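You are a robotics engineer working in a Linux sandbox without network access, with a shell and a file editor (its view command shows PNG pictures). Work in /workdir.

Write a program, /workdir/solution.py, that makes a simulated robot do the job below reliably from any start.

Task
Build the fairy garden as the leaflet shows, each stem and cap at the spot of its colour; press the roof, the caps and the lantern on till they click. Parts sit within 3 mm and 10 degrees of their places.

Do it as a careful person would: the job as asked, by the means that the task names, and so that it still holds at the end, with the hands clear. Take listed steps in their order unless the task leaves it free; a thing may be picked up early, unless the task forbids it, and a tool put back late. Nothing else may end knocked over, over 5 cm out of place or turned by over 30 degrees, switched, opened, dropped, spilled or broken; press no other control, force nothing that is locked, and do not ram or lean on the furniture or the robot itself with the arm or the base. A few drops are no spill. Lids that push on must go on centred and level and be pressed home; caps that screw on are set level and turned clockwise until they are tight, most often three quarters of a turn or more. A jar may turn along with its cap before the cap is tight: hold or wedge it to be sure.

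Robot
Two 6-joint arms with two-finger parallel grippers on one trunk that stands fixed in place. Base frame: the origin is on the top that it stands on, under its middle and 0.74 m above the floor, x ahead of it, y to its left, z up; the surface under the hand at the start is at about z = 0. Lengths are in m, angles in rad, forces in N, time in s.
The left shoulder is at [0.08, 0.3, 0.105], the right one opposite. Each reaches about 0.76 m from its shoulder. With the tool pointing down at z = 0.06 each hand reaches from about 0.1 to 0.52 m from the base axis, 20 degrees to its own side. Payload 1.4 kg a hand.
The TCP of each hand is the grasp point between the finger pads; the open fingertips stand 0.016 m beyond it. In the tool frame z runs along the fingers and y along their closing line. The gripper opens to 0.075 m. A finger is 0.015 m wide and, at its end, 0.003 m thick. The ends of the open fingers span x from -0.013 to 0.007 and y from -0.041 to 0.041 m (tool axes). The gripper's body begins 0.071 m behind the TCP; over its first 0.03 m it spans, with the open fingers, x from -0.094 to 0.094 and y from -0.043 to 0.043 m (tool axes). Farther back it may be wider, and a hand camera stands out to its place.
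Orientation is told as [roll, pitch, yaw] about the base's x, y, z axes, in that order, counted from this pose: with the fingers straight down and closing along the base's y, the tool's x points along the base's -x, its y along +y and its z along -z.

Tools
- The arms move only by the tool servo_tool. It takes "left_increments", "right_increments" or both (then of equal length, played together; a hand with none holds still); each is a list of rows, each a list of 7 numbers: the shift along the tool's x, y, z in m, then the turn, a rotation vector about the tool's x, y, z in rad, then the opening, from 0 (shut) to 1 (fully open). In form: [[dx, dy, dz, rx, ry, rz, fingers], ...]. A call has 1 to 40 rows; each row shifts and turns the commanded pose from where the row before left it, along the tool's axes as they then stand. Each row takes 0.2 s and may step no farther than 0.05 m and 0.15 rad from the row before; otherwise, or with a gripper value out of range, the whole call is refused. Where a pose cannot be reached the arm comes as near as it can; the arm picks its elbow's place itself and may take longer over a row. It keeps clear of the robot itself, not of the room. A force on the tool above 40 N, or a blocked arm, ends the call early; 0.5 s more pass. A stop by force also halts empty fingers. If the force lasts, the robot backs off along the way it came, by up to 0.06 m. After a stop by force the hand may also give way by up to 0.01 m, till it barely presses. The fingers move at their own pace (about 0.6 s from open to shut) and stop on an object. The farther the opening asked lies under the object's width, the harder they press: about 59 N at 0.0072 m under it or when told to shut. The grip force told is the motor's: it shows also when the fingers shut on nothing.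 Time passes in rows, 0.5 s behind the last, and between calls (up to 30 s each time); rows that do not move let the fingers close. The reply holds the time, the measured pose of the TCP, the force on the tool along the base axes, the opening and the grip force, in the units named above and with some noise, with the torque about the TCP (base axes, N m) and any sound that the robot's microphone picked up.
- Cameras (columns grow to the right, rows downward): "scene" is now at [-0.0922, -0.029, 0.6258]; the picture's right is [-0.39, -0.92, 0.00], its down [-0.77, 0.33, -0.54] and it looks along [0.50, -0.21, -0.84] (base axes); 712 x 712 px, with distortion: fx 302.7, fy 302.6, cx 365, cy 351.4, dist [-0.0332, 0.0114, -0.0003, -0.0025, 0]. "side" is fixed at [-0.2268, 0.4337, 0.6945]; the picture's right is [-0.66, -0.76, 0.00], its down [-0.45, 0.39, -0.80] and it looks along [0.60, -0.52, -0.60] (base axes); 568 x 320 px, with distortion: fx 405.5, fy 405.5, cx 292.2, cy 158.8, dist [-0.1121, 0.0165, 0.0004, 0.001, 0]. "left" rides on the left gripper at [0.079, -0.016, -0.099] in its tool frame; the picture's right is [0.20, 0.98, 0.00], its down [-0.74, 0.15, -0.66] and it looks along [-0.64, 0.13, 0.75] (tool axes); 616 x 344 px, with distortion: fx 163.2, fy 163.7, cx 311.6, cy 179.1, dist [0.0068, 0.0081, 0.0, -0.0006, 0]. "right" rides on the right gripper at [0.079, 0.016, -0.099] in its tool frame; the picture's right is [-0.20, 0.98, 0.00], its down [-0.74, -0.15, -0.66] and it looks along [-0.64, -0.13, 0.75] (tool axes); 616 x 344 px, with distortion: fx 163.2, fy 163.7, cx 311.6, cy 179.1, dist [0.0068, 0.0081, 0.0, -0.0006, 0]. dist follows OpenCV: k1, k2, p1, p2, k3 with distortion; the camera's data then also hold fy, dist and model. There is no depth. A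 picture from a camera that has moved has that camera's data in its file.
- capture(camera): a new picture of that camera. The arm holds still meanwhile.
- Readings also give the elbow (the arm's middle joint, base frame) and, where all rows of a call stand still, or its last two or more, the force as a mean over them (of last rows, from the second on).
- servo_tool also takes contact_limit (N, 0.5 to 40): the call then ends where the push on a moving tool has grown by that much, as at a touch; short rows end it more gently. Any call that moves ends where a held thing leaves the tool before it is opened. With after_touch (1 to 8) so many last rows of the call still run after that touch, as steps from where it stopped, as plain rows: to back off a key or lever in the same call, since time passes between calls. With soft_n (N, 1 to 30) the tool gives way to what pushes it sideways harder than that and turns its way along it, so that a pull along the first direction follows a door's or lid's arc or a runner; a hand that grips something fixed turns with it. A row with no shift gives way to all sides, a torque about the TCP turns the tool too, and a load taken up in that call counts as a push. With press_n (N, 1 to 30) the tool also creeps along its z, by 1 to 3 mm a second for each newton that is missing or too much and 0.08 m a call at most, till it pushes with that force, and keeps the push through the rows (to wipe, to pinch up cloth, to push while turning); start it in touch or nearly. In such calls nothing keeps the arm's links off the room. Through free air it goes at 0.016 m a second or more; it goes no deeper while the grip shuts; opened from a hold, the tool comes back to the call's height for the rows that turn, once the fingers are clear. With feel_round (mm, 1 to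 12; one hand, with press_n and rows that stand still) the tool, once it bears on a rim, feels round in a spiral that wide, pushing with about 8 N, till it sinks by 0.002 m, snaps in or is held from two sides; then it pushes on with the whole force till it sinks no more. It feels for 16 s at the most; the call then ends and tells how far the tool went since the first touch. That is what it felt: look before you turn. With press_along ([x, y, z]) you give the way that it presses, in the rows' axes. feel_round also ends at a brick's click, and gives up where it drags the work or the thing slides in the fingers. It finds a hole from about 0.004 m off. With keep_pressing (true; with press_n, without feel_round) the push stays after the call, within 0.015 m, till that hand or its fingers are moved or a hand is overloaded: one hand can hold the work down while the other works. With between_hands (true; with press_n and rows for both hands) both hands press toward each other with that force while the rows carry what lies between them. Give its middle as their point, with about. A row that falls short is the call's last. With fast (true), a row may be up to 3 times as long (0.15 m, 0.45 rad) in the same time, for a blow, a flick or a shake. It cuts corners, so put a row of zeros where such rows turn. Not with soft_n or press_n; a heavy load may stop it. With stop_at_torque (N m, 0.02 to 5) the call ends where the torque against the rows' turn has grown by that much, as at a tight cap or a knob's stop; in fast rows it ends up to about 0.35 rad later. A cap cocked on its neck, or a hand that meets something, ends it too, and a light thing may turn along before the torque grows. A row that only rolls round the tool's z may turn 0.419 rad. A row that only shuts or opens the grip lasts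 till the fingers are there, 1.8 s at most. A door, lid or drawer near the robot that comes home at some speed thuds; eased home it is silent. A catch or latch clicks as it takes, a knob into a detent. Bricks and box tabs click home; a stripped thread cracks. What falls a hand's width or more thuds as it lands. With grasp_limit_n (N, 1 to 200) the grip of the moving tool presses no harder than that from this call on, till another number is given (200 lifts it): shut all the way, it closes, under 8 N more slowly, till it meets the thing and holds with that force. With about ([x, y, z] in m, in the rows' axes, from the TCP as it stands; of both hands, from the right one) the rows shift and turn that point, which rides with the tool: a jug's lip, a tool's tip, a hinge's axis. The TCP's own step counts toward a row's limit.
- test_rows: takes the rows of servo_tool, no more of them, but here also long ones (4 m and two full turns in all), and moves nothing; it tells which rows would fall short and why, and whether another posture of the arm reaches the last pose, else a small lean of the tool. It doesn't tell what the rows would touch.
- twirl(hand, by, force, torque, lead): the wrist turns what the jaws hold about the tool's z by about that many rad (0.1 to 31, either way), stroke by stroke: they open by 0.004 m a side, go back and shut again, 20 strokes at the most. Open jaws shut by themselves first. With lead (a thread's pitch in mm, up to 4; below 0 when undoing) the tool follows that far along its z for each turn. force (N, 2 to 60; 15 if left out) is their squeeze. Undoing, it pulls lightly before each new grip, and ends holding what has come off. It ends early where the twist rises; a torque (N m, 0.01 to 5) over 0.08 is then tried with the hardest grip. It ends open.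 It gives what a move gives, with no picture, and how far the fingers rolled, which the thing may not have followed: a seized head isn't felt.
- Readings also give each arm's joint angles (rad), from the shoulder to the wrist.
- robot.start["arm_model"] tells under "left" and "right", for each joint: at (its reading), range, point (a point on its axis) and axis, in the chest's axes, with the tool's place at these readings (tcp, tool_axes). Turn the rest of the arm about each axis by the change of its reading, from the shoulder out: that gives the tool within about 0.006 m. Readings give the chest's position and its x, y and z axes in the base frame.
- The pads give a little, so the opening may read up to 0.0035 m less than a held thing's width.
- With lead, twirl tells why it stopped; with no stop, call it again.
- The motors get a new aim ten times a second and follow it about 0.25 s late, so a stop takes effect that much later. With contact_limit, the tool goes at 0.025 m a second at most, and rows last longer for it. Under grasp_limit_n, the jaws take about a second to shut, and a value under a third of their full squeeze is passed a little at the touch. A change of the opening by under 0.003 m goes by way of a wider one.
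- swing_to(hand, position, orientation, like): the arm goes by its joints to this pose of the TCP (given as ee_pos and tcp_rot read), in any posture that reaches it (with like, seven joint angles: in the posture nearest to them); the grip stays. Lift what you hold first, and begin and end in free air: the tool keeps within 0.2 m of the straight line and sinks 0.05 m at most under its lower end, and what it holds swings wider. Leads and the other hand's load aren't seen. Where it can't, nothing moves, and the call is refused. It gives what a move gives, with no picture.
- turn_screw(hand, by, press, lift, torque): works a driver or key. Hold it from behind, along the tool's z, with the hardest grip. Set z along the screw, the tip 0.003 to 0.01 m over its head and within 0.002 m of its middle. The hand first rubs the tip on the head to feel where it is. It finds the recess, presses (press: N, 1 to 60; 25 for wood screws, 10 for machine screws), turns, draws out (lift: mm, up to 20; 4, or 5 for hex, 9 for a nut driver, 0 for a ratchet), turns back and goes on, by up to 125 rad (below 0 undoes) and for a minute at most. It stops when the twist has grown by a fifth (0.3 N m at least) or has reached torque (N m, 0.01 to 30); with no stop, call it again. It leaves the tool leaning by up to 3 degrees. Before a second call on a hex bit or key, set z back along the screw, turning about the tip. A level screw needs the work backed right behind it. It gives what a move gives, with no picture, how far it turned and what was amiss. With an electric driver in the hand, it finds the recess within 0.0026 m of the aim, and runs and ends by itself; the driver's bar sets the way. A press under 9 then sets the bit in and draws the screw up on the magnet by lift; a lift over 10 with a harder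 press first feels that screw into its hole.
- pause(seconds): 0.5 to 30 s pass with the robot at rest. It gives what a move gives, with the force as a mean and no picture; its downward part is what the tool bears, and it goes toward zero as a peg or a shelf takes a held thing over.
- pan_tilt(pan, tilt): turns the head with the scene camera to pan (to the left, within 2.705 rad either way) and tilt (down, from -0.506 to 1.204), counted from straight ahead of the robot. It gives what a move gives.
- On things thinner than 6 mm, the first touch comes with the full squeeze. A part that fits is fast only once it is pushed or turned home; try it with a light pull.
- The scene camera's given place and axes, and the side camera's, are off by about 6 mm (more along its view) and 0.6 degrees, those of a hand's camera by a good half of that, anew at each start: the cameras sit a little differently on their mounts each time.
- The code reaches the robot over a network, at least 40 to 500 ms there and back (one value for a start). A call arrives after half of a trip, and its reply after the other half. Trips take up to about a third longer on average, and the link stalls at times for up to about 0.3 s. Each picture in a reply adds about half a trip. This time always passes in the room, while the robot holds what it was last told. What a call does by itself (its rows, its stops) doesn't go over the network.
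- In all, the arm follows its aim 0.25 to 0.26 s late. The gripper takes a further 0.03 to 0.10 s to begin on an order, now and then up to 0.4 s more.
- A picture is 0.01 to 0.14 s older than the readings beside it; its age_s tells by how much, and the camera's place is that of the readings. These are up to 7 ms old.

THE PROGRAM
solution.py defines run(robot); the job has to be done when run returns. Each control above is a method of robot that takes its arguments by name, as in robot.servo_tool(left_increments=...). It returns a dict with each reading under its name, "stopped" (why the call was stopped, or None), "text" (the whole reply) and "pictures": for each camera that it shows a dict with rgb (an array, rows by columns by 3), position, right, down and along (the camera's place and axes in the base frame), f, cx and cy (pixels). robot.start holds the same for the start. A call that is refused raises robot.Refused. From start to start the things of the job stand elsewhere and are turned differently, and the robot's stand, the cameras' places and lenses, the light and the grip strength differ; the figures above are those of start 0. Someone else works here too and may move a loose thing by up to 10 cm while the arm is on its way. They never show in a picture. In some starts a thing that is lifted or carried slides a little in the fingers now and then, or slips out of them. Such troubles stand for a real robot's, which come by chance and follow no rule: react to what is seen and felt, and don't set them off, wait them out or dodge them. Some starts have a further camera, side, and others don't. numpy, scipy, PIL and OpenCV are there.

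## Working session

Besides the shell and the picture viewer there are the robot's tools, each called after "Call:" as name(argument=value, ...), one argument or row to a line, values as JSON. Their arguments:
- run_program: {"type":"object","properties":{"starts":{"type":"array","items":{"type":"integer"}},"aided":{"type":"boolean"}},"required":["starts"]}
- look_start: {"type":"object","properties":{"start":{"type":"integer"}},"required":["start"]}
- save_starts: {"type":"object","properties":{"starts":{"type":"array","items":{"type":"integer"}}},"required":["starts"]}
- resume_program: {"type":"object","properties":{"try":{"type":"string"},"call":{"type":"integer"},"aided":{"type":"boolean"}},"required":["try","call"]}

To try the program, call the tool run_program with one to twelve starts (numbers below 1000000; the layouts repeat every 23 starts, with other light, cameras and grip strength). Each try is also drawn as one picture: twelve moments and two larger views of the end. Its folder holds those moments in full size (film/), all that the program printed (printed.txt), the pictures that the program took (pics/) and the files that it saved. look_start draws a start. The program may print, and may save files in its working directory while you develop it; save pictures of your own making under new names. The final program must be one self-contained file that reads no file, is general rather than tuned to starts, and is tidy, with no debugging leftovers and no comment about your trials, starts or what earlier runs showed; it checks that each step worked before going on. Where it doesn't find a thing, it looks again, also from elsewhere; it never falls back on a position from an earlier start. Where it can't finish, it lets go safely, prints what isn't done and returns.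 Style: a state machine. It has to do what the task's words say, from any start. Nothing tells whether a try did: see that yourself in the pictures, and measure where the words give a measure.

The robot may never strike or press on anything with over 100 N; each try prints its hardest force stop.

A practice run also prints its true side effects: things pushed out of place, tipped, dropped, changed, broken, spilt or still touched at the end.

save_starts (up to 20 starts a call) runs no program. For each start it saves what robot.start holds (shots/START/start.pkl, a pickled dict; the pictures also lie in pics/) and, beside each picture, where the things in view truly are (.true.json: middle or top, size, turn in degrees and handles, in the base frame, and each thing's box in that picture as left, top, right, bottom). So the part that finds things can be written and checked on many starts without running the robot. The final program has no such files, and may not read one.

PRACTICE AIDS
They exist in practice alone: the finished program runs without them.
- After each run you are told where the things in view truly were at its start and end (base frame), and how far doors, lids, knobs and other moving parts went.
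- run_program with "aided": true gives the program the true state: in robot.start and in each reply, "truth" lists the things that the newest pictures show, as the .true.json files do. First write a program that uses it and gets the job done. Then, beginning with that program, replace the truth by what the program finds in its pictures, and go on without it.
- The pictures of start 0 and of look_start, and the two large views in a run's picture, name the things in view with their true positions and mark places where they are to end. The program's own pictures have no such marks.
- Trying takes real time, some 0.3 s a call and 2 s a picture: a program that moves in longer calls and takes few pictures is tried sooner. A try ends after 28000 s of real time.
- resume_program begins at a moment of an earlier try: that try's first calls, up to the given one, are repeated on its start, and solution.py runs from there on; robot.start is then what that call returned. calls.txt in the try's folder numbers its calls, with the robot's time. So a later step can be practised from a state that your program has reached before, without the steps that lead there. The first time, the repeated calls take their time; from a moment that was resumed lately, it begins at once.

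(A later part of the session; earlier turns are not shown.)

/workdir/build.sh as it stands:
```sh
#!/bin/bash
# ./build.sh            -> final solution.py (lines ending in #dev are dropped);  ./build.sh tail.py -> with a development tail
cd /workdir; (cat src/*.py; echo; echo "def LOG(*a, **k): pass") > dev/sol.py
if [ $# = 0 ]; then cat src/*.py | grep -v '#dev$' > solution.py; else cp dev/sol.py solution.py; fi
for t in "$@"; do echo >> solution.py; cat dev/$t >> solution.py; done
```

```bash
cd /workdir && ./build.sh && wc solution.py && sed -n 1,560p solution.py
```

```text
  2432  15636 124822 solution.py
"""Builds the fairy garden with two soft arms, guided by the hand cameras.

Poses are 4 x 4 matrices in metres. The kit's tables are in millimetres.
"""
import cv2
import numpy as np
from scipy import ndimage
from scipy.optimize import least_squares, linear_sum_assignment
from scipy.sparse.csgraph import dijkstra
from scipy.spatial.transform import Rotation

MM = 0.001
UP = np.array([0.0, 0.0, 1.0])
TOOL_DOWN = np.diag([-1.0, 1.0, -1.0])


# ---------------------------------------------------------------- geometry

def rot(vector):
    return cv2.Rodrigues(np.asarray(vector, float))[0]


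def rotvec(matrix):
    return Rotation.from_matrix(matrix).as_rotvec()


def pose(rotation=None, place=(0.0, 0.0, 0.0)):
    T = np.eye(4)
    if rotation is not None:
        T[:3, :3] = rotation
    T[:3, 3] = place
    return T


def shift(x=0.0, y=0.0, z=0.0):
    return pose(None, (x, y, z))


def flat(x, y, yaw, z=0.0):
    return pose(rot(UP * yaw), (x, y, z))


def step(six):
    """The pose made of a shift and a rotation vector."""
    return pose(rot(six[3:]), six[:3])


def inverse(T):
    return np.linalg.inv(T)


def between(A, B):
    """Shift and rotation vector that lead from A to B, in A's axes."""
    D = inverse(A) @ B
    return np.r_[D[:3, 3], rotvec(D[:3, :3])]


def apply(T, points):
    return np.asarray(points) @ T[:3, :3].T + T[:3, 3]


def carry(poses, points):
    """The same points as each of many poses puts them."""
    return points @ np.swapaxes(poses[..., :3, :3], -1, -2) + poses[..., None, :3, 3]


def yaw_of(T):
    return np.arctan2(T[..., 1, 0], T[..., 0, 0])


def tilt_of(T):
    return np.arccos(np.clip(T[..., 2, 2], -1, 1))


def tipping(T):
    """The angle by which a pose is tipped about its level x axis."""
    return tilt_of(T) * (1 if T[2, 1] > -0.5 else -1)


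def levelled(T, z=0.0):
    return flat(T[0, 3], T[1, 3], yaw_of(T), z)


def wrap(angle, period=2 * np.pi):
    return (angle + period / 2) % period - period / 2


def norm(vectors):
    return np.linalg.norm(vectors, axis=-1)


def unit(vectors):
    return vectors / (norm(vectors)[..., None] + 1e-12)


def circle(count, start=0.0):
    angles = start + np.arange(count) * 2 * np.pi / count
    return np.c_[np.cos(angles), np.sin(angles)]


def tool_pose(place, roll=0.0, pitch=0.0, yaw=0.0):
    return pose(rot(UP * yaw) @ rot([0, pitch, 0]) @ rot([roll, 0, 0]) @ TOOL_DOWN, place)


# ---------------------------------------------------------------- the garden base

LAWN = 20.0
BOARD_HALF = np.array([140.0, 90.0])
SPOTS = {"black": (-118, -30), "purple": (52, 56), "yellow": (112, 52), "blue": (108, -6), "brown": (114, -60)}
STONES = [(-75, -20), (-64, -34), (-46, -36), (-29, -33), (52, -34), (67, -28), (79, -15)]
COTTAGE = (-75, 36)
DOOR_SLOT = (-75, 1.5)
FENCE_SLOTS = [(-102, -74), (-46, -74), (62, -74)]
BRIDGE_SLOTS = [(-11, -32), (35, -32)]
GREEN = np.array([-0.5, 1.0, -0.5])


def board_outlines():
    """Anticlockwise outlines on the lawn, each with the colour mix that rises outwards."""
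    def box(centre, half):
        return centre + np.array([(-1, -1), (1, -1), (1, 1), (-1, 1)]) * half

    y = np.linspace(-BOARD_HALF[1], BOARD_HALF[1], 40)
    x = 12.1 + 7 * np.cos((y - 9.8) / 26.56)
    outlines = [(box(0, BOARD_HALF - 0.4), -GREEN), (np.r_[np.c_[x + 13.6, y], np.c_[x - 13.6, y][::-1]], GREEN)]
    outlines += [(centre + 13.55 * circle(24), np.array([-0.7, 0.7, 0]) if colour == "yellow" else GREEN)
                 for colour, centre in SPOTS.items()]
    outlines += [(centre + circle(14) * [7.95, 6.4], GREEN) for centre in STONES]
    outlines += [(box(DOOR_SLOT, (12.6, 3.1)), GREEN)]
    outlines += [(box(centre, (22.6, 3.1)), GREEN) for centre in FENCE_SLOTS]
    outlines += [(box(centre, (5.6, 10.6)), GREEN) for centre in BRIDGE_SLOTS]
    return outlines


def board_edges():
    points, directions, mixes, groups = [], [], [], []
    for number, (outline, mix) in enumerate(board_outlines()):
        for side, (a, b) in enumerate(zip(outline, np.roll(outline, -1, axis=0))):
            count = max(1, int(norm(b - a) / 4))
            for share in (np.arange(count) + 0.5) / count:
                point = a + share * (b - a)
                if abs(point[1]) < 89 or not -12 < point[0] < 23:
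                    points.append([*point, LAWN])
                    directions.append([*unit(b - a), 0])
                    mixes.append(mix)
                    groups.append(number + 3 if number else side)
    return np.array(points) * MM, np.array(directions), np.array(mixes), np.array(groups)


BOARD_EDGES = board_edges()


# ---------------------------------------------------------------- arm kinematics

class Chain:
    """The links of one arm as the motors read them, and how the real arm departs from that."""

    ZERO = np.array([0, 0, np.pi / 2, 0, np.pi / 2, 0])
    STIFFNESS = np.array([80, 80, 80, 10, 10, 10])
    # Expected size of each error: foot shift and tilt, joint zeros, sag, play, camera mount.
    SPREAD = np.r_[0.02, 0.02, 0.005, [0.02] * 2, 0.01, 0.015, 0.015, [0.03] * 3,
                   0.002, 0.002, 0.008, 0.008, [0.001] * 6, [0.005] * 3, [0.01] * 3]
    USUAL = np.r_[np.zeros(15), [0.0013] * 6, np.zeros(6)]

    def __init__(self, side, ranges):
        self.sign = sign = 1 if side == "right" else -1
        y = -0.3 * sign
        self.points = np.array([[0.06, y, 0.064], [0.08, y, 0.105], [0.08, y, 0.369],
                                [0.325, y, 0.429], [0.399, y, 0.429], [0.399, y, 0.429]])
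        self.axes = np.array([[0, 0, sign], [0, 1, 0], [0, 1, 0], [0, 1, 0],
                              [0, 0, -sign], [sign, 0, 0]], float)
        self.tool = pose(np.array([[0, 0, 1], [0, 1, 0], [-1, 0, 0]]), [0.5652, y, 0.385])
        self.foot = self.points[0] * [1, 1, 0]
        self.low, self.high = np.delete(np.array(ranges), 2, axis=0).T
        self.skews = [np.cross(np.eye(3), axis) for axis in self.axes]
        self.errors = self.USUAL.copy()
        self.mount, self.frame = np.eye(4), np.eye(4)

    def links(self, q):
        """How each link has moved from the zero posture; q may hold many postures."""
        q = np.asarray(q) - self.ZERO
        T, links = np.eye(4), []
        for i, (K, point) in enumerate(zip(self.skews, self.points)):
            angle = q[..., i, None, None]
            R = np.eye(3) + np.sin(angle) * K + (1 - np.cos(angle)) * (K @ K)
            joint = np.zeros(q.shape[:-1] + (4, 4))
            joint[..., :3, :3], joint[..., :3, 3], joint[..., 3, 3] = R, point - R @ point, 1
            T = T @ joint
            links.append(T)
        return links

    def forward(self, q):
        return self.links(q)[-1] @ self.tool

    def joints(self, q):
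        """Place and axis of each joint, and the tool's pose."""
        links = self.links(q)
        places = np.stack([T[..., :3, :3] @ p + T[..., :3, 3] for T, p in zip(links, self.points)], -2)
        axes = np.stack([T[..., :3, :3] @ a for T, a in zip(links, self.axes)], -2)
        return places, axes, links[-1] @ self.tool

    def jacobian(self, q, point=(0.0, 0.0, 0.0)):
        """Motion of a point of the tool, and the tool's turn, for each joint (base axes)."""
        places, axes, T = self.joints(q)
        return np.vstack([np.cross(axes, apply(T, point) - places).T, axes.T])

    def backward(self, T):
        """Joint angles for poses as read; NaN beyond the arm's length."""
        R = T[..., :3, :3]
        x, y, z = np.moveaxis(T[..., :3, 3] - R @ [0.044, 0, 0.1662] - self.foot, -1, 0)
        swing = np.arctan2(y, x)
        cos, sin = np.cos(swing)[..., None], np.sin(swing)[..., None]
        ahead, across = cos * R[..., 0, :] + sin * R[..., 1, :], cos * R[..., 1, :] - sin * R[..., 0, :]
        pitch, aside = np.arctan2(-R[..., 2, 2], ahead[..., 2]), np.arcsin(np.clip(across[..., 2], -1, 1))
        out, up = np.hypot(x, y) - 0.02 - 0.074 * np.cos(pitch), z - 0.105 + 0.074 * np.sin(pitch)
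        upper, fore = 0.264, np.hypot(0.245, 0.06)
        cosine = (out ** 2 + up ** 2 - upper ** 2 - fore ** 2) / (2 * upper * fore)
        bend = np.arccos(np.where(abs(cosine) < 0.98, cosine, np.nan))
        shoulder = np.arctan2(out, up) - np.arctan2(fore * np.sin(bend), upper + fore * cosine)
        elbow = bend + np.arctan2(0.06, 0.245)
        return np.stack([self.sign * swing, shoulder, elbow, pitch - shoulder - elbow + np.pi / 2,
                         np.pi / 2 - self.sign * aside, self.sign * np.arctan2(across[..., 0], across[..., 1])], -1)

    def margin(self, q):
        """Angle left to the nearest joint stop, or to the arm's full stretch."""
        stretch = 0.5 * (0.98 - np.cos(q[..., 2] - np.arctan2(0.06, 0.245)))
        return np.nan_to_num(np.minimum(np.minimum(q - self.low, self.high - q).min(-1), stretch), nan=-1.0)

    def torques(self, q, force, share=1.0, point=(0.0, 0.0, 0.0)):
        """The joints' torques from a downward force, at this share of the way from the wrist to a point of the tool."""
        places, axes, T = self.joints(q)
        wrist = places[..., 4:5, :]
        levers = wrist + share * (carry(T, np.array([point])) - wrist) - places
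        return force * (axes[..., 1] * levers[..., 0] - axes[..., 0] * levers[..., 1])

    def burden(self, q):
        """About the torque that the arm's weight puts on each joint."""
        return self.torques(q, 15, 0.3)

    def pressing(self, q, force, point=(0.0, 0.0, 0.0)):
        """The aims with which the soft joints press a point of the tool straight down."""
        return q + self.torques(q, force, point=point) / self.STIFFNESS

    def real(self, q, lag=0.0, errors=None):
        """True pose of the arm's stand and true joint angles; lag (-1 to 1) tells which way each joint last moved."""
        e = self.errors if errors is None else errors
        stand = self.frame @ shift(*self.foot) @ step(np.r_[e[:5], 0]) @ shift(*-self.foot)
        return stand, q + e[5:11] + np.r_[0, e[11:15], 0] * self.burden(q) - e[15:21] * lag

    def camera(self, q, lag=0.0, errors=None):
        """True pose of the hand camera."""
        stand, true = self.real(q, lag, errors)
        return stand @ self.forward(true) @ self.mount @ step((self.errors if errors is None else errors)[21:])

    def calibrate(self, sightings, board):
        """Fits the errors to sightings (q, lag, camera in the board's frame, spell).

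        The board lies level, somewhere near `board`, and still within each spell.
        The frame is tied to the place that the readings give for a hand straight ahead of the shoulder.
        """
        q, lag, seen, spell = (np.array(column) for column in zip(*sightings))
        _, spell = np.unique(spell, return_inverse=True)
        back, home = inverse(seen), tool_pose([0.4, self.foot[1], 0.11])
        share = np.eye(spell.max() + 1)[spell]
        share = share @ (share / share.sum(0)).T

        def misfit(scaled):
            cameras = self.camera(q, lag, self.USUAL + scaled * self.SPREAD)
            boards = inverse(board) @ cameras @ back
            turn = rotvec(boards[:, :3, :3])
            mean_turn = share @ turn * UP
            slide = apply(inverse(board), cameras[:, :3, 3]) - Rotation.from_rotvec(mean_turn).apply(seen[:, :3, 3])
            mean_slide = share @ slide * [1, 1, 0]
            gaps = np.c_[(slide - mean_slide) / 0.0005, (turn - mean_turn) / 0.0025]
            gaps /= np.sqrt(np.sqrt(1 + (gaps ** 2).mean(1, keepdims=True) / 2))
            stand, true = self.real(self.backward(home), 0.0, self.USUAL + scaled * self.SPREAD)
            return np.r_[gaps.ravel(), scaled, (stand @ self.forward(true) - self.frame @ home)[:3, 3] / 0.003]

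        fit = least_squares(misfit, (self.errors - self.USUAL) / self.SPREAD, max_nfev=12)
        self.errors = self.USUAL + fit.x * self.SPREAD


# ---------------------------------------------------------------- pictures

FAR = 9.0
DAYLIGHT = np.array([0.85, 0.0, 0.0, 0.15])
CONTRAST = np.array([[0.4, 0.4, 0.4], [1.0, -1.0, 0.0], [0.6, 0.6, -1.2]], np.float32).T


class View:
    """A picture, scaled so that the table is white, with its lens and pose."""

    grids = {}

    def __init__(self, picture, white=None):
        self.rgb = np.asarray(picture["rgb"], np.float32) / 255
        self.focal = np.array([picture["f"], picture.get("fy", picture["f"])])
        self.centre = np.array([picture["cx"], picture["cy"]])
        self.dist = np.array(picture.get("dist", np.zeros(5)), float)
        axes = np.array([picture["right"], picture["down"], picture["along"]]).T
        self.told = pose(Rotation.from_matrix(axes).as_matrix(), picture["position"])
        self.pose = self.told
        self.size = np.array(self.rgb.shape[1::-1])
        self.bare = np.full(self.rgb.shape[:2], FAR, np.float32)
        self.hide([])
        lens = (*self.focal, *self.centre, *self.dist)
        if lens not in self.grids:
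            self.grids[lens] = np.float32(self.rays(np.indices(self.size).T))
        self.grid = self.grids[lens]
        self.white = self.table_colour(white)
        self.rgb /= self.white

    def table_colour(self, guess):
        """The colour of the table's top, found near a guess or else near the picture's brightest tones."""
        if guess is None:
            tones = self.rgb[::4, ::4].reshape(-1, 3)
            guess = np.median(tones[tones.min(1) >= np.percentile(tones.min(1), 70)], axis=0)
        x, y = np.mgrid[0.0:0.5:0.008, -0.5:0.3:0.008].reshape(2, -1)
        points = apply(inverse(self.pose), np.c_[x, y, 0 * x])
        pixels = self.pixels(points)
        pixels = pixels[self.inside(pixels) & (points[:, 2] > 0.03)].astype(int)
        colours = self.rgb[pixels[:, 1], pixels[:, 0]] / guess
        colours = colours[(colours.min(1) > 0.82 * colours.max(1)) & (colours.min(1) > 0.62)]
        if len(colours) < 40:
            return guess
        level = colours.mean(1, keepdims=True)
        return (guess * np.median(colours / level, axis=0) * np.percentile(level, 70)).astype(np.float32)

    def hide(self, clouds):
        """Notes what stands in the way besides the robot: the hull of each cloud of points."""
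        self.depth = self.bare.copy()
        for points in sorted((apply(inverse(self.pose), cloud) for cloud in clouds), key=lambda p: -norm(p.mean(0))):
            if points[:, 2].min() > 0.01:
                hull = cv2.convexHull(np.int32(self.pixels(points) * 16))
                cv2.fillConvexPoly(self.depth, hull, float(points[:, 2].mean()), 8, 4)
        self.depth = np.minimum(self.depth, self.bare)
        self.free = np.float32(self.depth == FAR)

    def pixels(self, points):
        """Pixels of points given in the camera's frame."""
        depth = np.maximum(points[..., 2], 1e-3)
        x, y = points[..., 0] / depth, points[..., 1] / depth
        k1, k2, p1, p2, k3 = self.dist
        r2 = np.minimum(x * x + y * y, 6.0)
        x, y = np.clip(x, -8, 8), np.clip(y, -8, 8)
        radial = 1 + r2 * (k1 + r2 * (k2 + r2 * k3))
        return np.stack([x * radial + 2 * p1 * x * y + p2 * (r2 + 2 * x * x),
                         y * radial + p1 * (r2 + 2 * y * y) + 2 * p2 * x * y], -1) * self.focal + self.centre

    def project(self, points):
        return self.pixels(apply(inverse(self.pose), points))

    def rays(self, pixels):
        """Directions, in the camera's frame and with unit depth, in which pixels look."""
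        pixels = np.asarray(pixels, float)
        rays = np.concatenate([(pixels - self.centre) / self.focal, np.ones(pixels.shape[:-1] + (1,))], -1)
        for _ in range(12):
            rays[..., :2] += 0.7 * (pixels - self.pixels(rays)) / self.focal
        return rays

    def inside(self, pixels, border=0):
        return ((pixels >= border) & (pixels <= self.size - 1 - border)).all(-1)


def sample(image, pixels, border=cv2.BORDER_CONSTANT):
    pixels = np.asarray(pixels, np.float32)
    values = cv2.remap(image, pixels.reshape(len(pixels), -1, 2), None, cv2.INTER_LINEAR, borderMode=border)
    return values.reshape(pixels.shape[:-1] + image.shape[2:])


def blur(image, sigma):
    return cv2.GaussianBlur(image, (0, 0), sigma)


def motion(view, points, origin, axes):
    """Pixel motion of camera-frame points for a shift along, and a turn about, each of the axes."""
    pixels = view.pixels(points)
    lens = np.stack([(view.pixels(points + d * 1e-5) - pixels) / 1e-5 for d in np.eye(3)], -1)
    turns = np.stack([np.cross(axis, points - origin) for axis in axes.T], -1)
    return np.concatenate([lens @ axes, lens @ turns], -1)


def fit_edges(view, T, edges, spread, reaches, free):
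    """Moves a model (pose T in the camera's frame) onto the colour steps along its edges.

    edges: points, their directions, the colour mix that rises across each, and the outline that it
    belongs to (an outline may look a little swollen as a whole).
    Returns the pose, its covariance, and the numbers of matched and of visible points.
    """
    first = T
    swell = np.eye(edges[3].max() + 1)[edges[3]]
    prior = np.eye(6 + swell.shape[1]) / 0.25 ** 2
    prior[:6, :6] = np.linalg.inv(spread)
    result = T, spread, 0, 0
    for reach in reaches:
        points = apply(T, edges[0])
        pixels = view.pixels(points)
        along = view.pixels(points + edges[1] @ T[:3, :3].T * 1e-4) - pixels
        across = unit(along[:, ::-1] * [-1, 1])
        offsets = np.arange(-reach - 2.5, reach + 2.6, 0.5)
        lines = pixels[:, None] + across[:, None] * offsets[:, None]
        shown = (points[:, 2] > 0.02) & (sample(free, lines).min(1) > 0.99)
        if shown.sum() < 12:
            return T, spread, 0, shown.sum()
        points, across = points[shown], across[shown]
        profile = np.einsum("nkc,nc->nk", sample(view.rgb, lines[shown]), edges[2][shown])
        slope = ndimage.gaussian_filter1d(profile, 1.6, axis=1, order=1, mode="nearest")[:, 3:-3]
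        best = slope[:, 1:-1].argmax(1) + 1
        left, peak, right = (slope[np.arange(len(best)), best + k] for k in (-1, 0, 1))
        gap = offsets[3:][best] + 0.25 * (left - right) / np.minimum(left + right - 2 * peak, -1e-6)
        trust = (peak >= np.maximum(left, right)) * np.clip((peak - 0.005) / 0.01, 0, 1)
        gap = np.where(trust > 0, gap, 0)
        J = np.einsum("nc,nck->nk", across, motion(view, points, T[:3, 3], T[:3, :3]))
        J = np.c_[J, swell[shown]]
        drift, change = np.r_[between(first, T), swell[0] * 0], np.zeros(len(prior))
        for scale in np.geomspace(reach / 1.5, max(0.3, reach / 8), 8):
            weight = trust / (1 + ((gap - J @ change) / scale) ** 2) ** 2 / 0.5 ** 2
            information = J.T @ (J * weight[:, None]) + prior
            change = np.linalg.solve(information, J.T @ (weight * gap) - prior @ drift)
        T = T @ step(change[:6])
        matched = (trust > 0.2) & (abs(gap - J @ change) < 0.7)
        result = T, np.linalg.inv(information)[:6, :6], matched.sum(), shown.sum()
    return result


# Colours as they look beside the table, which counts as (1, 1, 1).
PAINTS = {
    "cream": (1.0, 0.97, 0.86), "cream inside": (0.57, 0.54, 0.45), "pink": (0.96, 0.78, 0.8), "pink collar": (0.75, 0.56, 0.58),
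    "pink inside": (0.51, 0.39, 0.38), "clay": (0.83, 0.48, 0.27), "clay inside": (0.4, 0.19, 0.08),
    "frame": (0.45, 0.34, 0.24), "pane": (0.74, 0.63, 0.3), "brass": (0.68, 0.53, 0.18), "stone": (0.57, 0.57, 0.58),
    "teal": (0.23, 0.57, 0.59), "white": (1.02, 1.04, 1.1), "flame": (1.03, 0.88, 0.6), "iron": (0.28, 0.29, 0.32),
    "bark": (0.45, 0.32, 0.22), "sawn": (0.96, 0.84, 0.66), "wood": (0.62, 0.46, 0.34), "rail": (0.5, 0.37, 0.27),
    "red": (0.89, 0.35, 0.34), "purple": (0.63, 0.46, 0.9), "yellow": (1.09, 0.92, 0.32), "blue": (0.33, 0.56, 0.9),
    "rack": (0.86, 0.71, 0.53), "slot": (0.3, 0.23, 0.15), "hole": (0.2, 0.18, 0.15), "finger": (0.33, 0.33, 0.35)}


# ---------------------------------------------------------------- shapes

def lathe(profile, sides=24, start=0.0):
    """Faces of a turned body; its profile (radius, height, paint) runs outwards, up and inwards."""
    ring, faces = circle(sides, start), []
    for (r0, z0, _), (r1, z1, paint) in zip(profile, profile[1:]):
        cuts = np.linspace((r0, z0), (r1, z1), int(np.hypot(r1 - r0, z1 - z0) / 14) + 2)
        loops = [np.c_[ring * r, np.full(sides, z)] for r, z in cuts]
        for low, high in zip(loops, loops[1:]):
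            faces += [(np.array([low[i - 1], low[i], high[i], high[i - 1]]), paint) for i in range(sides)]
    return faces


def slab(xs, bottoms, tops, front, back, paint):
    """Faces of a flat piece between two curves over x, which reaches from y = front to y = back."""
    xs, bottoms, tops = np.broadcast_arrays(xs, bottoms, tops)
    cuts = [np.array([(x, front, low), (x, back, low), (x, back, high), (x, front, high)], float)
            for x, low, high in zip(xs, bottoms, tops)]
    faces = [np.array([a[i - 1], a[i], b[i], b[i - 1]]) for a, b in zip(cuts, cuts[1:]) for i in range(4)]
    return [(face, paint) for face in faces + [cuts[0][::-1], cuts[-1]]]


def boss(profile, radius, height, degrees):
    """A small turned body that stands out of a wall, so many degrees round from the front."""
    T = flat(0, 0, np.radians(degrees)) @ pose(rot([np.pi / 2, 0, 0]), (0, -radius, height))
    return [(apply(T, corners), paint) for corners, paint in lathe(profile, 12)]


class Shape:
    """A body made of painted four-cornered faces."""

    def __init__(self, faces, trim=()):
        corners, paints = zip(*faces, *trim)
        self.corners = np.array(corners) * MM
        self.colours = np.array([PAINTS[paint] for paint in paints], np.float32)
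        self.centres = self.corners.mean(1)
        cross = np.cross(self.corners[:, 2] - self.corners[:, 0], self.corners[:, 3] - self.corners[:, 1])
        self.areas, self.normals = norm(cross) / 2, unit(cross * 1e6)
        self.lead = np.repeat([0.0, 0.01], [len(faces), len(trim)])


class Drawing:
    """How a shape would look in a view: colour, cover, normal and depth within a window."""

    def __init__(self, view, shape, T, margin, fine=3):
        self.cover = None
        C = inverse(view.pose) @ T
        centres, normals = apply(C, shape.centres), shape.normals @ C[:3, :3].T
        facing = (centres * normals).sum(1)
        shown = np.flatnonzero((facing < -1e-6) & (centres[:, 2] > 0.02))
        if len(shown) == 0:
            return
        shown = shown[np.argsort(shape.lead[shown] - norm(centres[shown]))]
        corners = apply(C, shape.corners[shown])
        pixels = view.pixels(corners)
        low = np.maximum(pixels.min((0, 1)) - margin, 0).astype(int)
        high = np.minimum(pixels.max((0, 1)) + margin + 2, view.size).astype(int)
        if (high - low <= margin + 3).any():
            return
        self.window = np.s_[low[1]:high[1], low[0]:high[0]]
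        faces = np.zeros((high - low)[::-1] * fine, np.uint16)
        for number, face in enumerate((((pixels - low + 0.5) * fine - 0.5) * 16).round().astype(np.int32), 1):
            cv2.fillConvexPoly(faces, face, number, 8, 4)
        table = np.zeros((2, len(shown) + 1, 4), np.float32)
        table[0, 1:, :3], table[1, 1:, :3], table[:, 1:, 3] = shape.colours[shown], shape.normals[shown] @ T[:3, :3].T, 1
        colour, normal = (cv2.resize(column.take(faces, 0), high - low, interpolation=cv2.INTER_AREA) for column in table)
        self.colour, self.normal, self.cover = colour[..., :3], normal[..., :3], colour[..., 3]
        face = faces[fine // 2::fine, fine // 2::fine].astype(int) - 1
        slant = np.minimum((normals[shown][face] * view.grid[self.window]).sum(2), -1e-6)
        depth = np.clip(facing[shown][face] / slant, corners[..., 2].min(1)[face], corners[..., 2].max(1)[face])
        self.depth = np.where(face >= 0, depth, FAR).astype(np.float32)


def fill(image, known, sigma):
    """A smoothed image in which what is known spreads over the rest."""
    both = np.dstack([image * known[..., None], known])
    both = blur(both, sigma) + 0.003 * cv2.blur(both, (25, 25)) + 1e-6 * both.mean((0, 1))
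    return both[..., :-1] / (both[..., -1:] + 1e-12)


def compare(view, shape, T, slack, floor=-1.0):
    """Sets a drawing of the shape against the picture, allowing for an offset of `slack` pixels.

    What lies under the height `floor` counts as hidden.
    Returns the normal equations for a better pose, and the misfit with and without the shape.
    """
    drawing = Drawing(view, shape, T, 6 + 2 * slack)
    if drawing.cover is None or (drawing.depth < FAR).sum() < 12:
        return np.zeros((6, 6)), np.zeros(6), 0.0, 0.0
    seen = view.rgb[drawing.window]
    colour, normal, cover = (blur(layer, 0.7) for layer in (drawing.colour, drawing.normal, drawing.cover))
    depth = fill(drawing.depth[..., None], np.float32(drawing.depth < FAR), 0.8)
    surface = view.grid[drawing.window] * depth
    free = (view.depth[drawing.window] > depth[..., 0]) & (surface @ view.pose[2, :3] + view.pose[2, 3] > floor)
    free = cv2.erode(np.float32(free), np.ones((3, 3)))
    away = cv2.distanceTransform(np.uint8(drawing.cover < 0.5), cv2.DIST_L2, 3)
    behind = fill(seen, np.clip(away - 1.4 - slack, 0, 1) * free, 1.5)
    weight = free * (away < 3 + 1.5 * slack)
    own = seen - (1 - cover[..., None]) * behind

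    # Light: a level that depends on the way a face turns, and a slowly changing shade.
    terms = np.dstack([np.ones_like(cover), normal / (cover[..., None] + 1e-4)])
    power, product = (colour ** 2).sum(2), (colour * own).sum(2)
    stray = ((own - colour * (product / (power + 1e-4))[..., None]) ** 2).sum(2)
    trust = weight * cover ** 2 / (1 + stray / 0.08 ** 2)
    flat_terms = terms.reshape(-1, 4)
    firm = 0.02 * (trust * power).sum() + 0.01
    light = np.linalg.solve(flat_terms.T @ (flat_terms * (trust * power).reshape(-1, 1)) + firm * np.eye(4),
                            flat_terms.T @ (trust * product).ravel() + firm * DAYLIGHT)
    level = np.clip(terms @ np.float32(light), 0.35, 1.5)
    firm = 0.15 * (trust * power).sum() / (trust.sum() + 1e-3) + 1e-4
    shade = (blur(trust * level * product, 3 + 2 * slack) + firm) / (blur(trust * level ** 2 * power, 3 + 2 * slack) + firm)
    colour, shade = colour * level[..., None], np.clip(shade, 0.7, 1.3)[..., None]

    slopes = [shade * np.gradient(colour, axis=axis) - behind * np.gradient(cover, axis=axis)[..., None] for axis in (1, 0)]
    layers = [layer @ CONTRAST for layer in (own - shade * colour, seen - behind, *slopes)]
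    gap, plain, *slopes = (blur(layer * free[..., None], 0.7 * slack) for layer in layers) if slack else layers
    misfit, without = (gap ** 2).sum(2), (plain ** 2).sum(2)
    usual = np.median(misfit[weight > 0]) + 0.015 ** 2 if weight.any() else 1.0
    slopes = np.stack(slopes, -1)[weight > 0]
    steep = (slopes ** 2).sum((1, 2))
    scale = usual + steep * (0.4 + 0.5 * slack) ** 2
    root = np.sqrt(1 / (1 + misfit[weight > 0] / scale / 3) / scale / 12)[:, None]
    C = inverse(view.pose) @ T
```

```bash
cd /workdir && cat src/70_job.py | head -340
```

```text
# ---------------------------------------------------------------- the job

HOVER = 0.0035
MOST_MISSES = 22
MOST_ATTEMPTS = 9


class Job:
    """The state machine: each state is a method that returns the next one."""

    def __init__(self, robot):
        self.robot = robot
        self.table = Table()
        self.arms = [Arm(robot, "right"), Arm(robot, "left")]
        self.views, self.head, self.surveyed, self.setbacks, self.draws = [], None, False, 0, 0
        self.part = self.grip = self.spot = self.held = self.mouth = self.board = None

    # ------------------------------------------------------------ moving

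    def solids(self, arm, without=()):
        other, = (each for each in self.arms if each is not arm)
        middles, radii = other.body.balls(other.q, other.opening)
        balls = [Solid(shift(*middle), 0, 0, radius, radius, -radius)
                 for middle, radius in zip(middles[0], radii + 0.015) if radius > 0.033]
        return self.table.known(without) + self.table.clutter + balls

    def travel(self, arm, goal):
        """Takes the arm, with what it holds, to a posture, high over all that stands about."""
        load, without = None, []
        if self.held is not None:
            points = apply(self.held, self.part.cloud)
            points = points[np.unique((points / 0.012).round(), axis=0, return_index=True)[1]]
            load, without = np.c_[points, np.full(len(points), 0.004)], [self.part]
        solids = self.solids(arm, without) + [Solid(shift(), 2, 2, 0, HEADROOM - 0.012)]
        way = None
        if arm.chain.margin(goal) > 0.025:
            way = arm.body.route(arm.q, goal, solids, max(arm.opening, arm.grip), load, 0.014 if arm.calibrated else 0.025)
        if way is None:
            raise Trouble("no free way")
        path = []
        for a, b in zip([arm.q] + way, way):
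            path += path[-1:] + arm.sweep(a, b)
        arm.follow(path)

    def tuck(self, arm, swings=np.arange(-1.1, 0.5, 0.1)):
        """Folds an arm and swings it to the first of these angles where it has room."""
        postures = np.array([(swing, -0.5, 1.95, 1.35, np.pi / 2, 0) for swing in swings])
        self.travel(arm, postures[arm.body.room(postures, self.solids(arm), FULL_OPENING, enough=0.03).round(3).argmax()])

    def go_down(self, berth, tool, above=0.0):
        """Lowers the hand along a berth's way."""
        arm = self.arm
        middle = shift(z=berth.lift) @ tool
        arm.follow(arm.line(middle))
        arm.settle(middle, leeway(np.clip(berth.room / MM / 2, 1, 3), 5, 2, 2), rounds=2)
        arm.follow(arm.line(shift(z=above) @ tool, 0.006))

    def go_up(self, berth):
        arm = self.arm
        low = arm.tool(arm.q)
        clear, middle, high = shift(z=0.009) @ low, shift(z=berth.lift) @ low, berth.way(low)[2]
        path = arm.line(clear, 0.004) + arm.line(middle, 0.008, clear)
        arm.follow(path + (list(np.linspace(path[-1], high, 5)[1:]) if arm.chain.margin(high) > 0 else []))

    def lift_out(self):
        """Lifts the hand, with what it holds, over all that stands about."""
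        arm = self.arm
        lowest = apply(arm.tool(), FINGERTIPS if self.held is None else apply(self.held, self.part.cloud))[:, 2].min()
        if lowest < 0.2:
            arm.follow(arm.rise(max(HEADROOM - lowest, 0.015), 0.008))

    # ------------------------------------------------------------ looking

    def overview(self, picture=None):
        """A view from the head, with what the arms hide marked in it."""
        view = View(picture or self.robot.capture(camera="scene")["pictures"]["scene"])
        if self.head is not None:
            view.pose = self.head
        for arm in self.arms:
            middles, radii = arm.body.balls(arm.q, arm.opening)
            middles, radii = np.r_[middles[0], arm.chain.points[:2]], np.r_[radii, 0.05, 0.055]
            for middle, radius in zip(apply(inverse(view.pose), middles), radii + 0.01):
                cv2.circle(view.bare, np.int32(view.pixels(middle)), int(view.focal[0] * radius / max(middle[2], 0.1)), 0.1, -1)
        view.hide([])
        return view

    def place_room(self):
        """Folds the arm away and notes where the wall and the leaflet are. Returns the view from the head that shows them."""
        self.tuck(self.arm)
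        table, view = self.table, self.overview()
        if self.arm.calibrated:
            table.register(view)
            self.head = view.pose
        else:
            table.find_board(view)
        table.place_wall([view])
        table.place_leaflet(view)
        return view

    def postures(self, arm, places):
        """Free postures with the fingers at these places, turned at random."""
        turns = arm.body.random.uniform((-0.3, -0.7, -1.7), (0.3, 0.25, 1.7), (len(places), 3))
        swings = np.arctan2(places[:, 1] - arm.chain.foot[1], places[:, 0] - arm.chain.foot[0])
        q = arm.solve(np.array([flat(*place[:2], swing, place[2]) @ tool_pose(0, roll, pitch) @ flat(0, 0, spin)
                                for place, swing, (roll, pitch, spin) in zip(places, swings, turns)]))
        q = q[arm.chain.margin(q) > 0.06]
        return q[arm.body.room(q, self.solids(arm), FULL_OPENING) > 0.025]

    def best_views(self, cells, count):
        """Postures from which the hand camera sees these places well."""
        arm = self.arm
        places = arm.body.random.choice(cells, 1200) + arm.body.random.uniform((-0.15, -0.15, 0.1), (0.1, 0.15, 0.2), (1200, 3))
        q = self.postures(arm, places)
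        points = carry(inverse(arm.chain.camera(q)), cells)
        values = sample(arm.lens.free, arm.lens.pixels(points)) * np.clip((0.45 - norm(points)) / 0.2, 0, 1)
        eyes, need, chosen = arm.chain.camera(q)[:, :3, 3], np.ones(len(cells)), []
        for _ in range(count):
            chosen.append((values @ need).argmax())
            need *= 1 - 0.7 * values[chosen[-1]]
            values *= np.minimum(norm(eyes - eyes[chosen[-1]]) / 0.1, 1)[:, None]
        return sorted(q[chosen], key=lambda posture: posture[0])

    def look(self, posture, learn=False):
        """Takes a picture from a posture; with `learn`, it improves the arm's calibration."""
        arm, table = self.arm, self.table
        arm.grip = FULL_OPENING
        self.travel(arm, posture)
        view = arm.picture()
        board = table.sight(view, 0.04) if learn else None
        if board is None and not arm.calibrated:
            board = table.sight(view, 0.12)
        if board is not None:
            seen, spell = inverse(board) @ view.pose, arm.sightings[-1][3] if arm.sightings else 0
            if arm.sightings and norm(between(table.board, board)[:2]) > 0.012 + 0.03 / len(arm.sightings):
                spell += 1
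                table.move_board(board)
            arm.sightings.append((view.q, view.lag, seen, spell))
            arm.chain.calibrate(arm.sightings, table.board)
            arm.hand = inverse(arm.chain.mount @ step(arm.chain.errors[21:]))
            board = levelled(arm.chain.camera(view.q, view.lag) @ inverse(seen))
            if self.surveyed:
                arm.chain.frame = table.board @ inverse(board) @ arm.chain.frame
            else:
                table.board = board
            view.pose = arm.chain.camera(view.q, view.lag)
        return view

    def look_round(self, learn=False):
        """Views of the whole table round the garden base."""
        board = self.table.board
        x, y = np.mgrid[0.08:0.6:0.03, -0.38:0.39:0.03].reshape(2, -1)
        cells = np.c_[x, y + board[1, 3], 0 * x]
        cells = cells[(abs(apply(inverse(board), cells)[:, :2]) > BOARD_HALF * MM).any(1)]
        return [self.look(posture, learn) for posture in self.best_views(cells, 7)]

    def sight_board(self):
        """A new view; notes the garden base as it lies to the hand just now."""
        table, before, view = self.table, self.table.board, self.arm.picture()
        if self.held is not None:
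            self.part.pose = view.pose @ self.arm.hand @ self.held
        board = table.sight(view)
        if board is None:
            board = table.sight(view, 0.12)
            if board is not None:
                table.move_board(board)
                board = table.sight(view)
        LOG("sight", board=board, old=table.board)  #dev
        if board is None:
            raise Trouble("the garden base is out of sight")
        table.move_board(board)
        self.board = board
        if self.held is not None and norm(between(before, board)[:2]) > 0.012:
            raise Shifted("the garden base has moved")
        return view

    def fit_held(self, view, spread, slacks=(2, 1, 1, 0, 0, 0)):
        """The held part's pose in the fingers as a view shows it, if it may be off by `spread`, and how well it fits."""
        part, tool = self.part, view.pose @ self.arm.hand
        self.table.unhide(view, part)
        T, quality = fit_shape([view], part.shape, tool @ self.held, spread_about(self.grip.pinch, spread), slacks,
                               floor=self.table.floor(tool @ self.held))
        LOG("measure", name=part.name, quality=quality / part.usual_fit, old=tool @ self.held, T=T, tool=tool, pinch=self.grip.pinch, loose=len(slacks) > 6)  #dev
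        return inverse(tool) @ T, quality / part.usual_fit

    def in_hand(self):
        """How unsure a part's pose in the fingers is: the pads square it and set it in their middle."""
        return sigmas(1.8, 0.3, 0.9, 0.2, 0.1, 2 if self.part.period == 360 and not self.part.flat_sided else 0.05)

    def check_held(self, view):
        """Measures the held part again, and makes sure that it hasn't slid or tipped far in the fingers."""
        near, quality = self.fit_held(view, self.in_hand())
        far, best = self.fit_held(view, sigmas(5, 0.3, 5, 0.2, 15, 0.05), (5, 4, 3, 3, 2, 2, 1, 1, 0, 0))
        slide = between(near @ self.grip.pinch, far @ self.grip.pinch)
        self.held = far if best > quality + 0.14 else near
        if max(best, quality) < 0.1:
            raise Trouble("it isn't held as it should be")
        if self.held is far and (norm(slide[:3]) > 0.005 or norm(slide[3:]) > 0.09):
            raise Trouble("it has slid in the fingers")

    def sits(self, part, view):
        """Whether a view shows a part in its place in the garden."""
        self.table.unhide(view, part)
        seat = self.board @ part.seat
        T, quality = fit_shape([view], part.shape, seat, sigmas(3, 3, 0, 0.3, 0.3, 3 * bool(part.period)),
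                               (2, 1, 1, 0, 0), floor=self.table.floor(part.pose))
        LOG("verify", name=part.name, quality=quality / part.usual_fit, T=T, old=seat, clicked=self.arm.clicked, worth=self.table.worth(view, part, seat), pinch=self.grip and self.grip.pinch)  #dev
        return quality > 0.35 * part.usual_fit and norm(between(seat, T)[:3]) < 0.005

    def missing(self, parts, count):
        """Looks at seated parts from several sides; returns those that no good view shows in their places."""
        table, verdicts = self.table, {part: [] for part in parts}
        for posture in self.best_views(np.array([apply(part.pose, part.middle) for part in parts]), count):
            self.travel(self.arm, posture)
            try:
                view = self.sight_board()
            except Trouble:
                continue
            for part in parts:
                table.unhide(view, part)
                if table.worth(view, part, part.pose) > 0.3:
                    verdicts[part].append(self.sits(part, view))
        return [part for part in parts if len(verdicts[part]) > 1 and not any(verdicts[part])]

    # ------------------------------------------------------------ planning

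    def best_grip(self, part, start, goal, rolls, costs=0.0, without=(), slant=0.0):
        """The best grip of either arm that takes a part from a pose to a goal, or None."""
        best, without = None, [part, *without]
        for arm in self.arms:
            solids = self.solids(arm, without) if arm is self.arm else self.table.known(without) + self.table.clutter
            for grip in find_grips(arm, part, start, goal, rolls, costs + np.zeros(len(rolls)), solids, slant):
                grip.score -= 4 * (not arm.calibrated) + (arm is not self.arm)
                grip.score -= 6 * sum(grip.likeness(old) for old in part.failures if old)
                if best is None or grip.score > best.score:
                    best = grip
        return best

    def last_grip(self, part, start):
        """The best grip that takes a part from a pose to its place in the garden, or None."""
        return self.best_grip(part, start, self.table.board @ part.goal, part.rolls)

    def righting_grip(self, part, start, spot, without=(), slant=0.0):
        """The best grip that leaves a part standing on a spot of the table, or at least nearer to that, or None."""
        tipped, turns = tipping(start), np.radians(ALL_ROUND)
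        ways = [(turn, np.copysign(rest + lean, tipped), lean, spin) for turn in turns
                for rest, lean in part.leans if rest + lean < max(abs(tipped) - 0.1, 0.01)
                for spin in (turns[::3] if tipped > 3.1 and not part.flat_sided else [0])]
        rolls = np.array([flat(0, 0, turn) @ part.tipped(angle) @ flat(0, 0, spin) for turn, angle, _, spin in ways])
        costs = [3 * abs(wrap(turn, np.radians(part.period or 15))) + 10 * (abs(angle) + lean) for turn, angle, lean, _ in ways]
        return self.best_grip(part, start, spot, rolls, costs, without, slant)

    def shifting_grip(self, part, spot, without, slant):
        """The best grip that lays a fallen part on a spot of the table, turned so that it can be righted there, or None."""
        rolls = np.array([flat(0, 0, turn) @ part.resting(tipping(part.pose)) for turn in np.radians(ALL_ROUND[::2])])
        if self.best_grip(part, part.pose, spot, rolls, 0, without, slant) is None:
            return None
        onwards = [self.righting_grip(part, spot @ roll, spot) for roll in rolls]
        return self.best_grip(part, part.pose, spot, rolls, [-grip.score if grip else np.inf for grip in onwards], without, slant)

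    def stopover(self, part, without=()):
        """A free spot where a part is easier to take, and the grip that takes it there."""
        spots, best = [flat(*place, yaw_of(self.table.board)) for place in self.table.free_spots(part)[:8]], (-np.inf, None, None)
        for slant in (0, 0.25, -0.25, 0.45, -0.45):
            for number, spot in enumerate(spots):
                grip = self.righting_grip(part, part.pose, spot, without, slant)
                onward = grip and self.last_grip(part, levelled(spot @ grip.roll))
                if onward or grip and not part.stands():
                    best = max(best, (grip.score + (onward.score if onward else -20), spot, grip), key=lambda each: each[0])
                if best[0] > -20 - 5 * number:
                    return best[1:]
            for spot in spots if best[1] is None and not part.stands() else []:
                grip = self.shifting_grip(part, spot, without, slant)
                if grip:
                    return spot, grip
        return best[1:]

    def goal(self, board):
        """The pose to which the part is being brought."""
        return (board @ self.part.goal if self.spot is None else self.spot) @ self.grip.roll

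    # ------------------------------------------------------------ states

    def find_room(self):
        table, view = self.table, self.overview(self.robot.start["pictures"]["scene"])
        for pan in (-0.5, 0.0, -1.0, 0.6):
            if table.find_board(view):
                break
            self.robot.pan_tilt(pan=pan, tilt=1.0)
            view = self.overview()
        if table.board is None:
            return self.report
        table.take_as_crowded()
        table.place_wall([view])
        self.tuck(self.arms[1], [-1.0])
        self.place_room()
        return self.calibrate

    def calibrate(self):
        arm = self.arm
        extent = np.array([0.22, 0.11, 0.05] if self.surveyed else [0.12, 0.07, 0.035])
        places = arm.body.random.uniform(-extent, extent, (int(10000 * extent[0]), 3)) + (0.095 + extent[2]) * UP
        q = self.postures(arm, apply(self.table.board, places))
        cameras = inverse(arm.chain.camera(q)) @ self.table.board
        points = carry(cameras, BOARD_EDGES[0][::9])
        shown = (sample(arm.lens.free, arm.lens.pixels(points)) * (norm(points) < 0.35)).mean(1)
        chosen, q = [q[shown.argmax()]], q[shown >= max(np.median(shown), 0.6 * shown.max())]
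        for _ in range(6):
            chosen.append(q[norm((q[:, None] - chosen) * [1, 1, 1, 1, 1, 0.5]).min(1).argmax()])
        self.views = [self.look(posture, learn=True) for posture in chosen[:1] + sorted(chosen[1:], key=lambda each: each[5])]
        if len(arm.sightings) < 5:
            raise Trouble("the garden base is out of sight")
        arm.calibrated = True
        return self.choose if self.surveyed else self.survey

    def survey(self):
        arm, table = self.arm, self.table
        self.place_room()
        self.views += self.look_round(learn=True)
        for view in self.views:
            view.pose = arm.chain.camera(view.q, view.lag)
        overviews = [self.overview(), self.place_room()]
        overviews[0].pose = self.head
        table.place_wall(self.views, refine=True)
        LOG("wall", T=table.fixtures["wall"].pose if "wall" in table.fixtures else None)  #dev
        table.find_parts(self.views + overviews)
        self.views, self.surveyed = [], True
        return self.draw_board

    def draw_board(self):
        """Slides the garden base away if it lies too near the arm."""
        arm, start, away = self.arm, self.table.board @ HANDLE.goal, self.table.board_shift(self.arm.chain.foot)
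        if away is None or self.draws == 3:
            return self.choose
        grips = find_grips(arm, HANDLE, start, shift(*away) @ start, HANDLE.rolls, np.zeros(1), self.solids(arm))
        if not grips:
            raise Trouble("no way to slide the garden base")
        grip = max(grips, key=lambda each: each.score)
```

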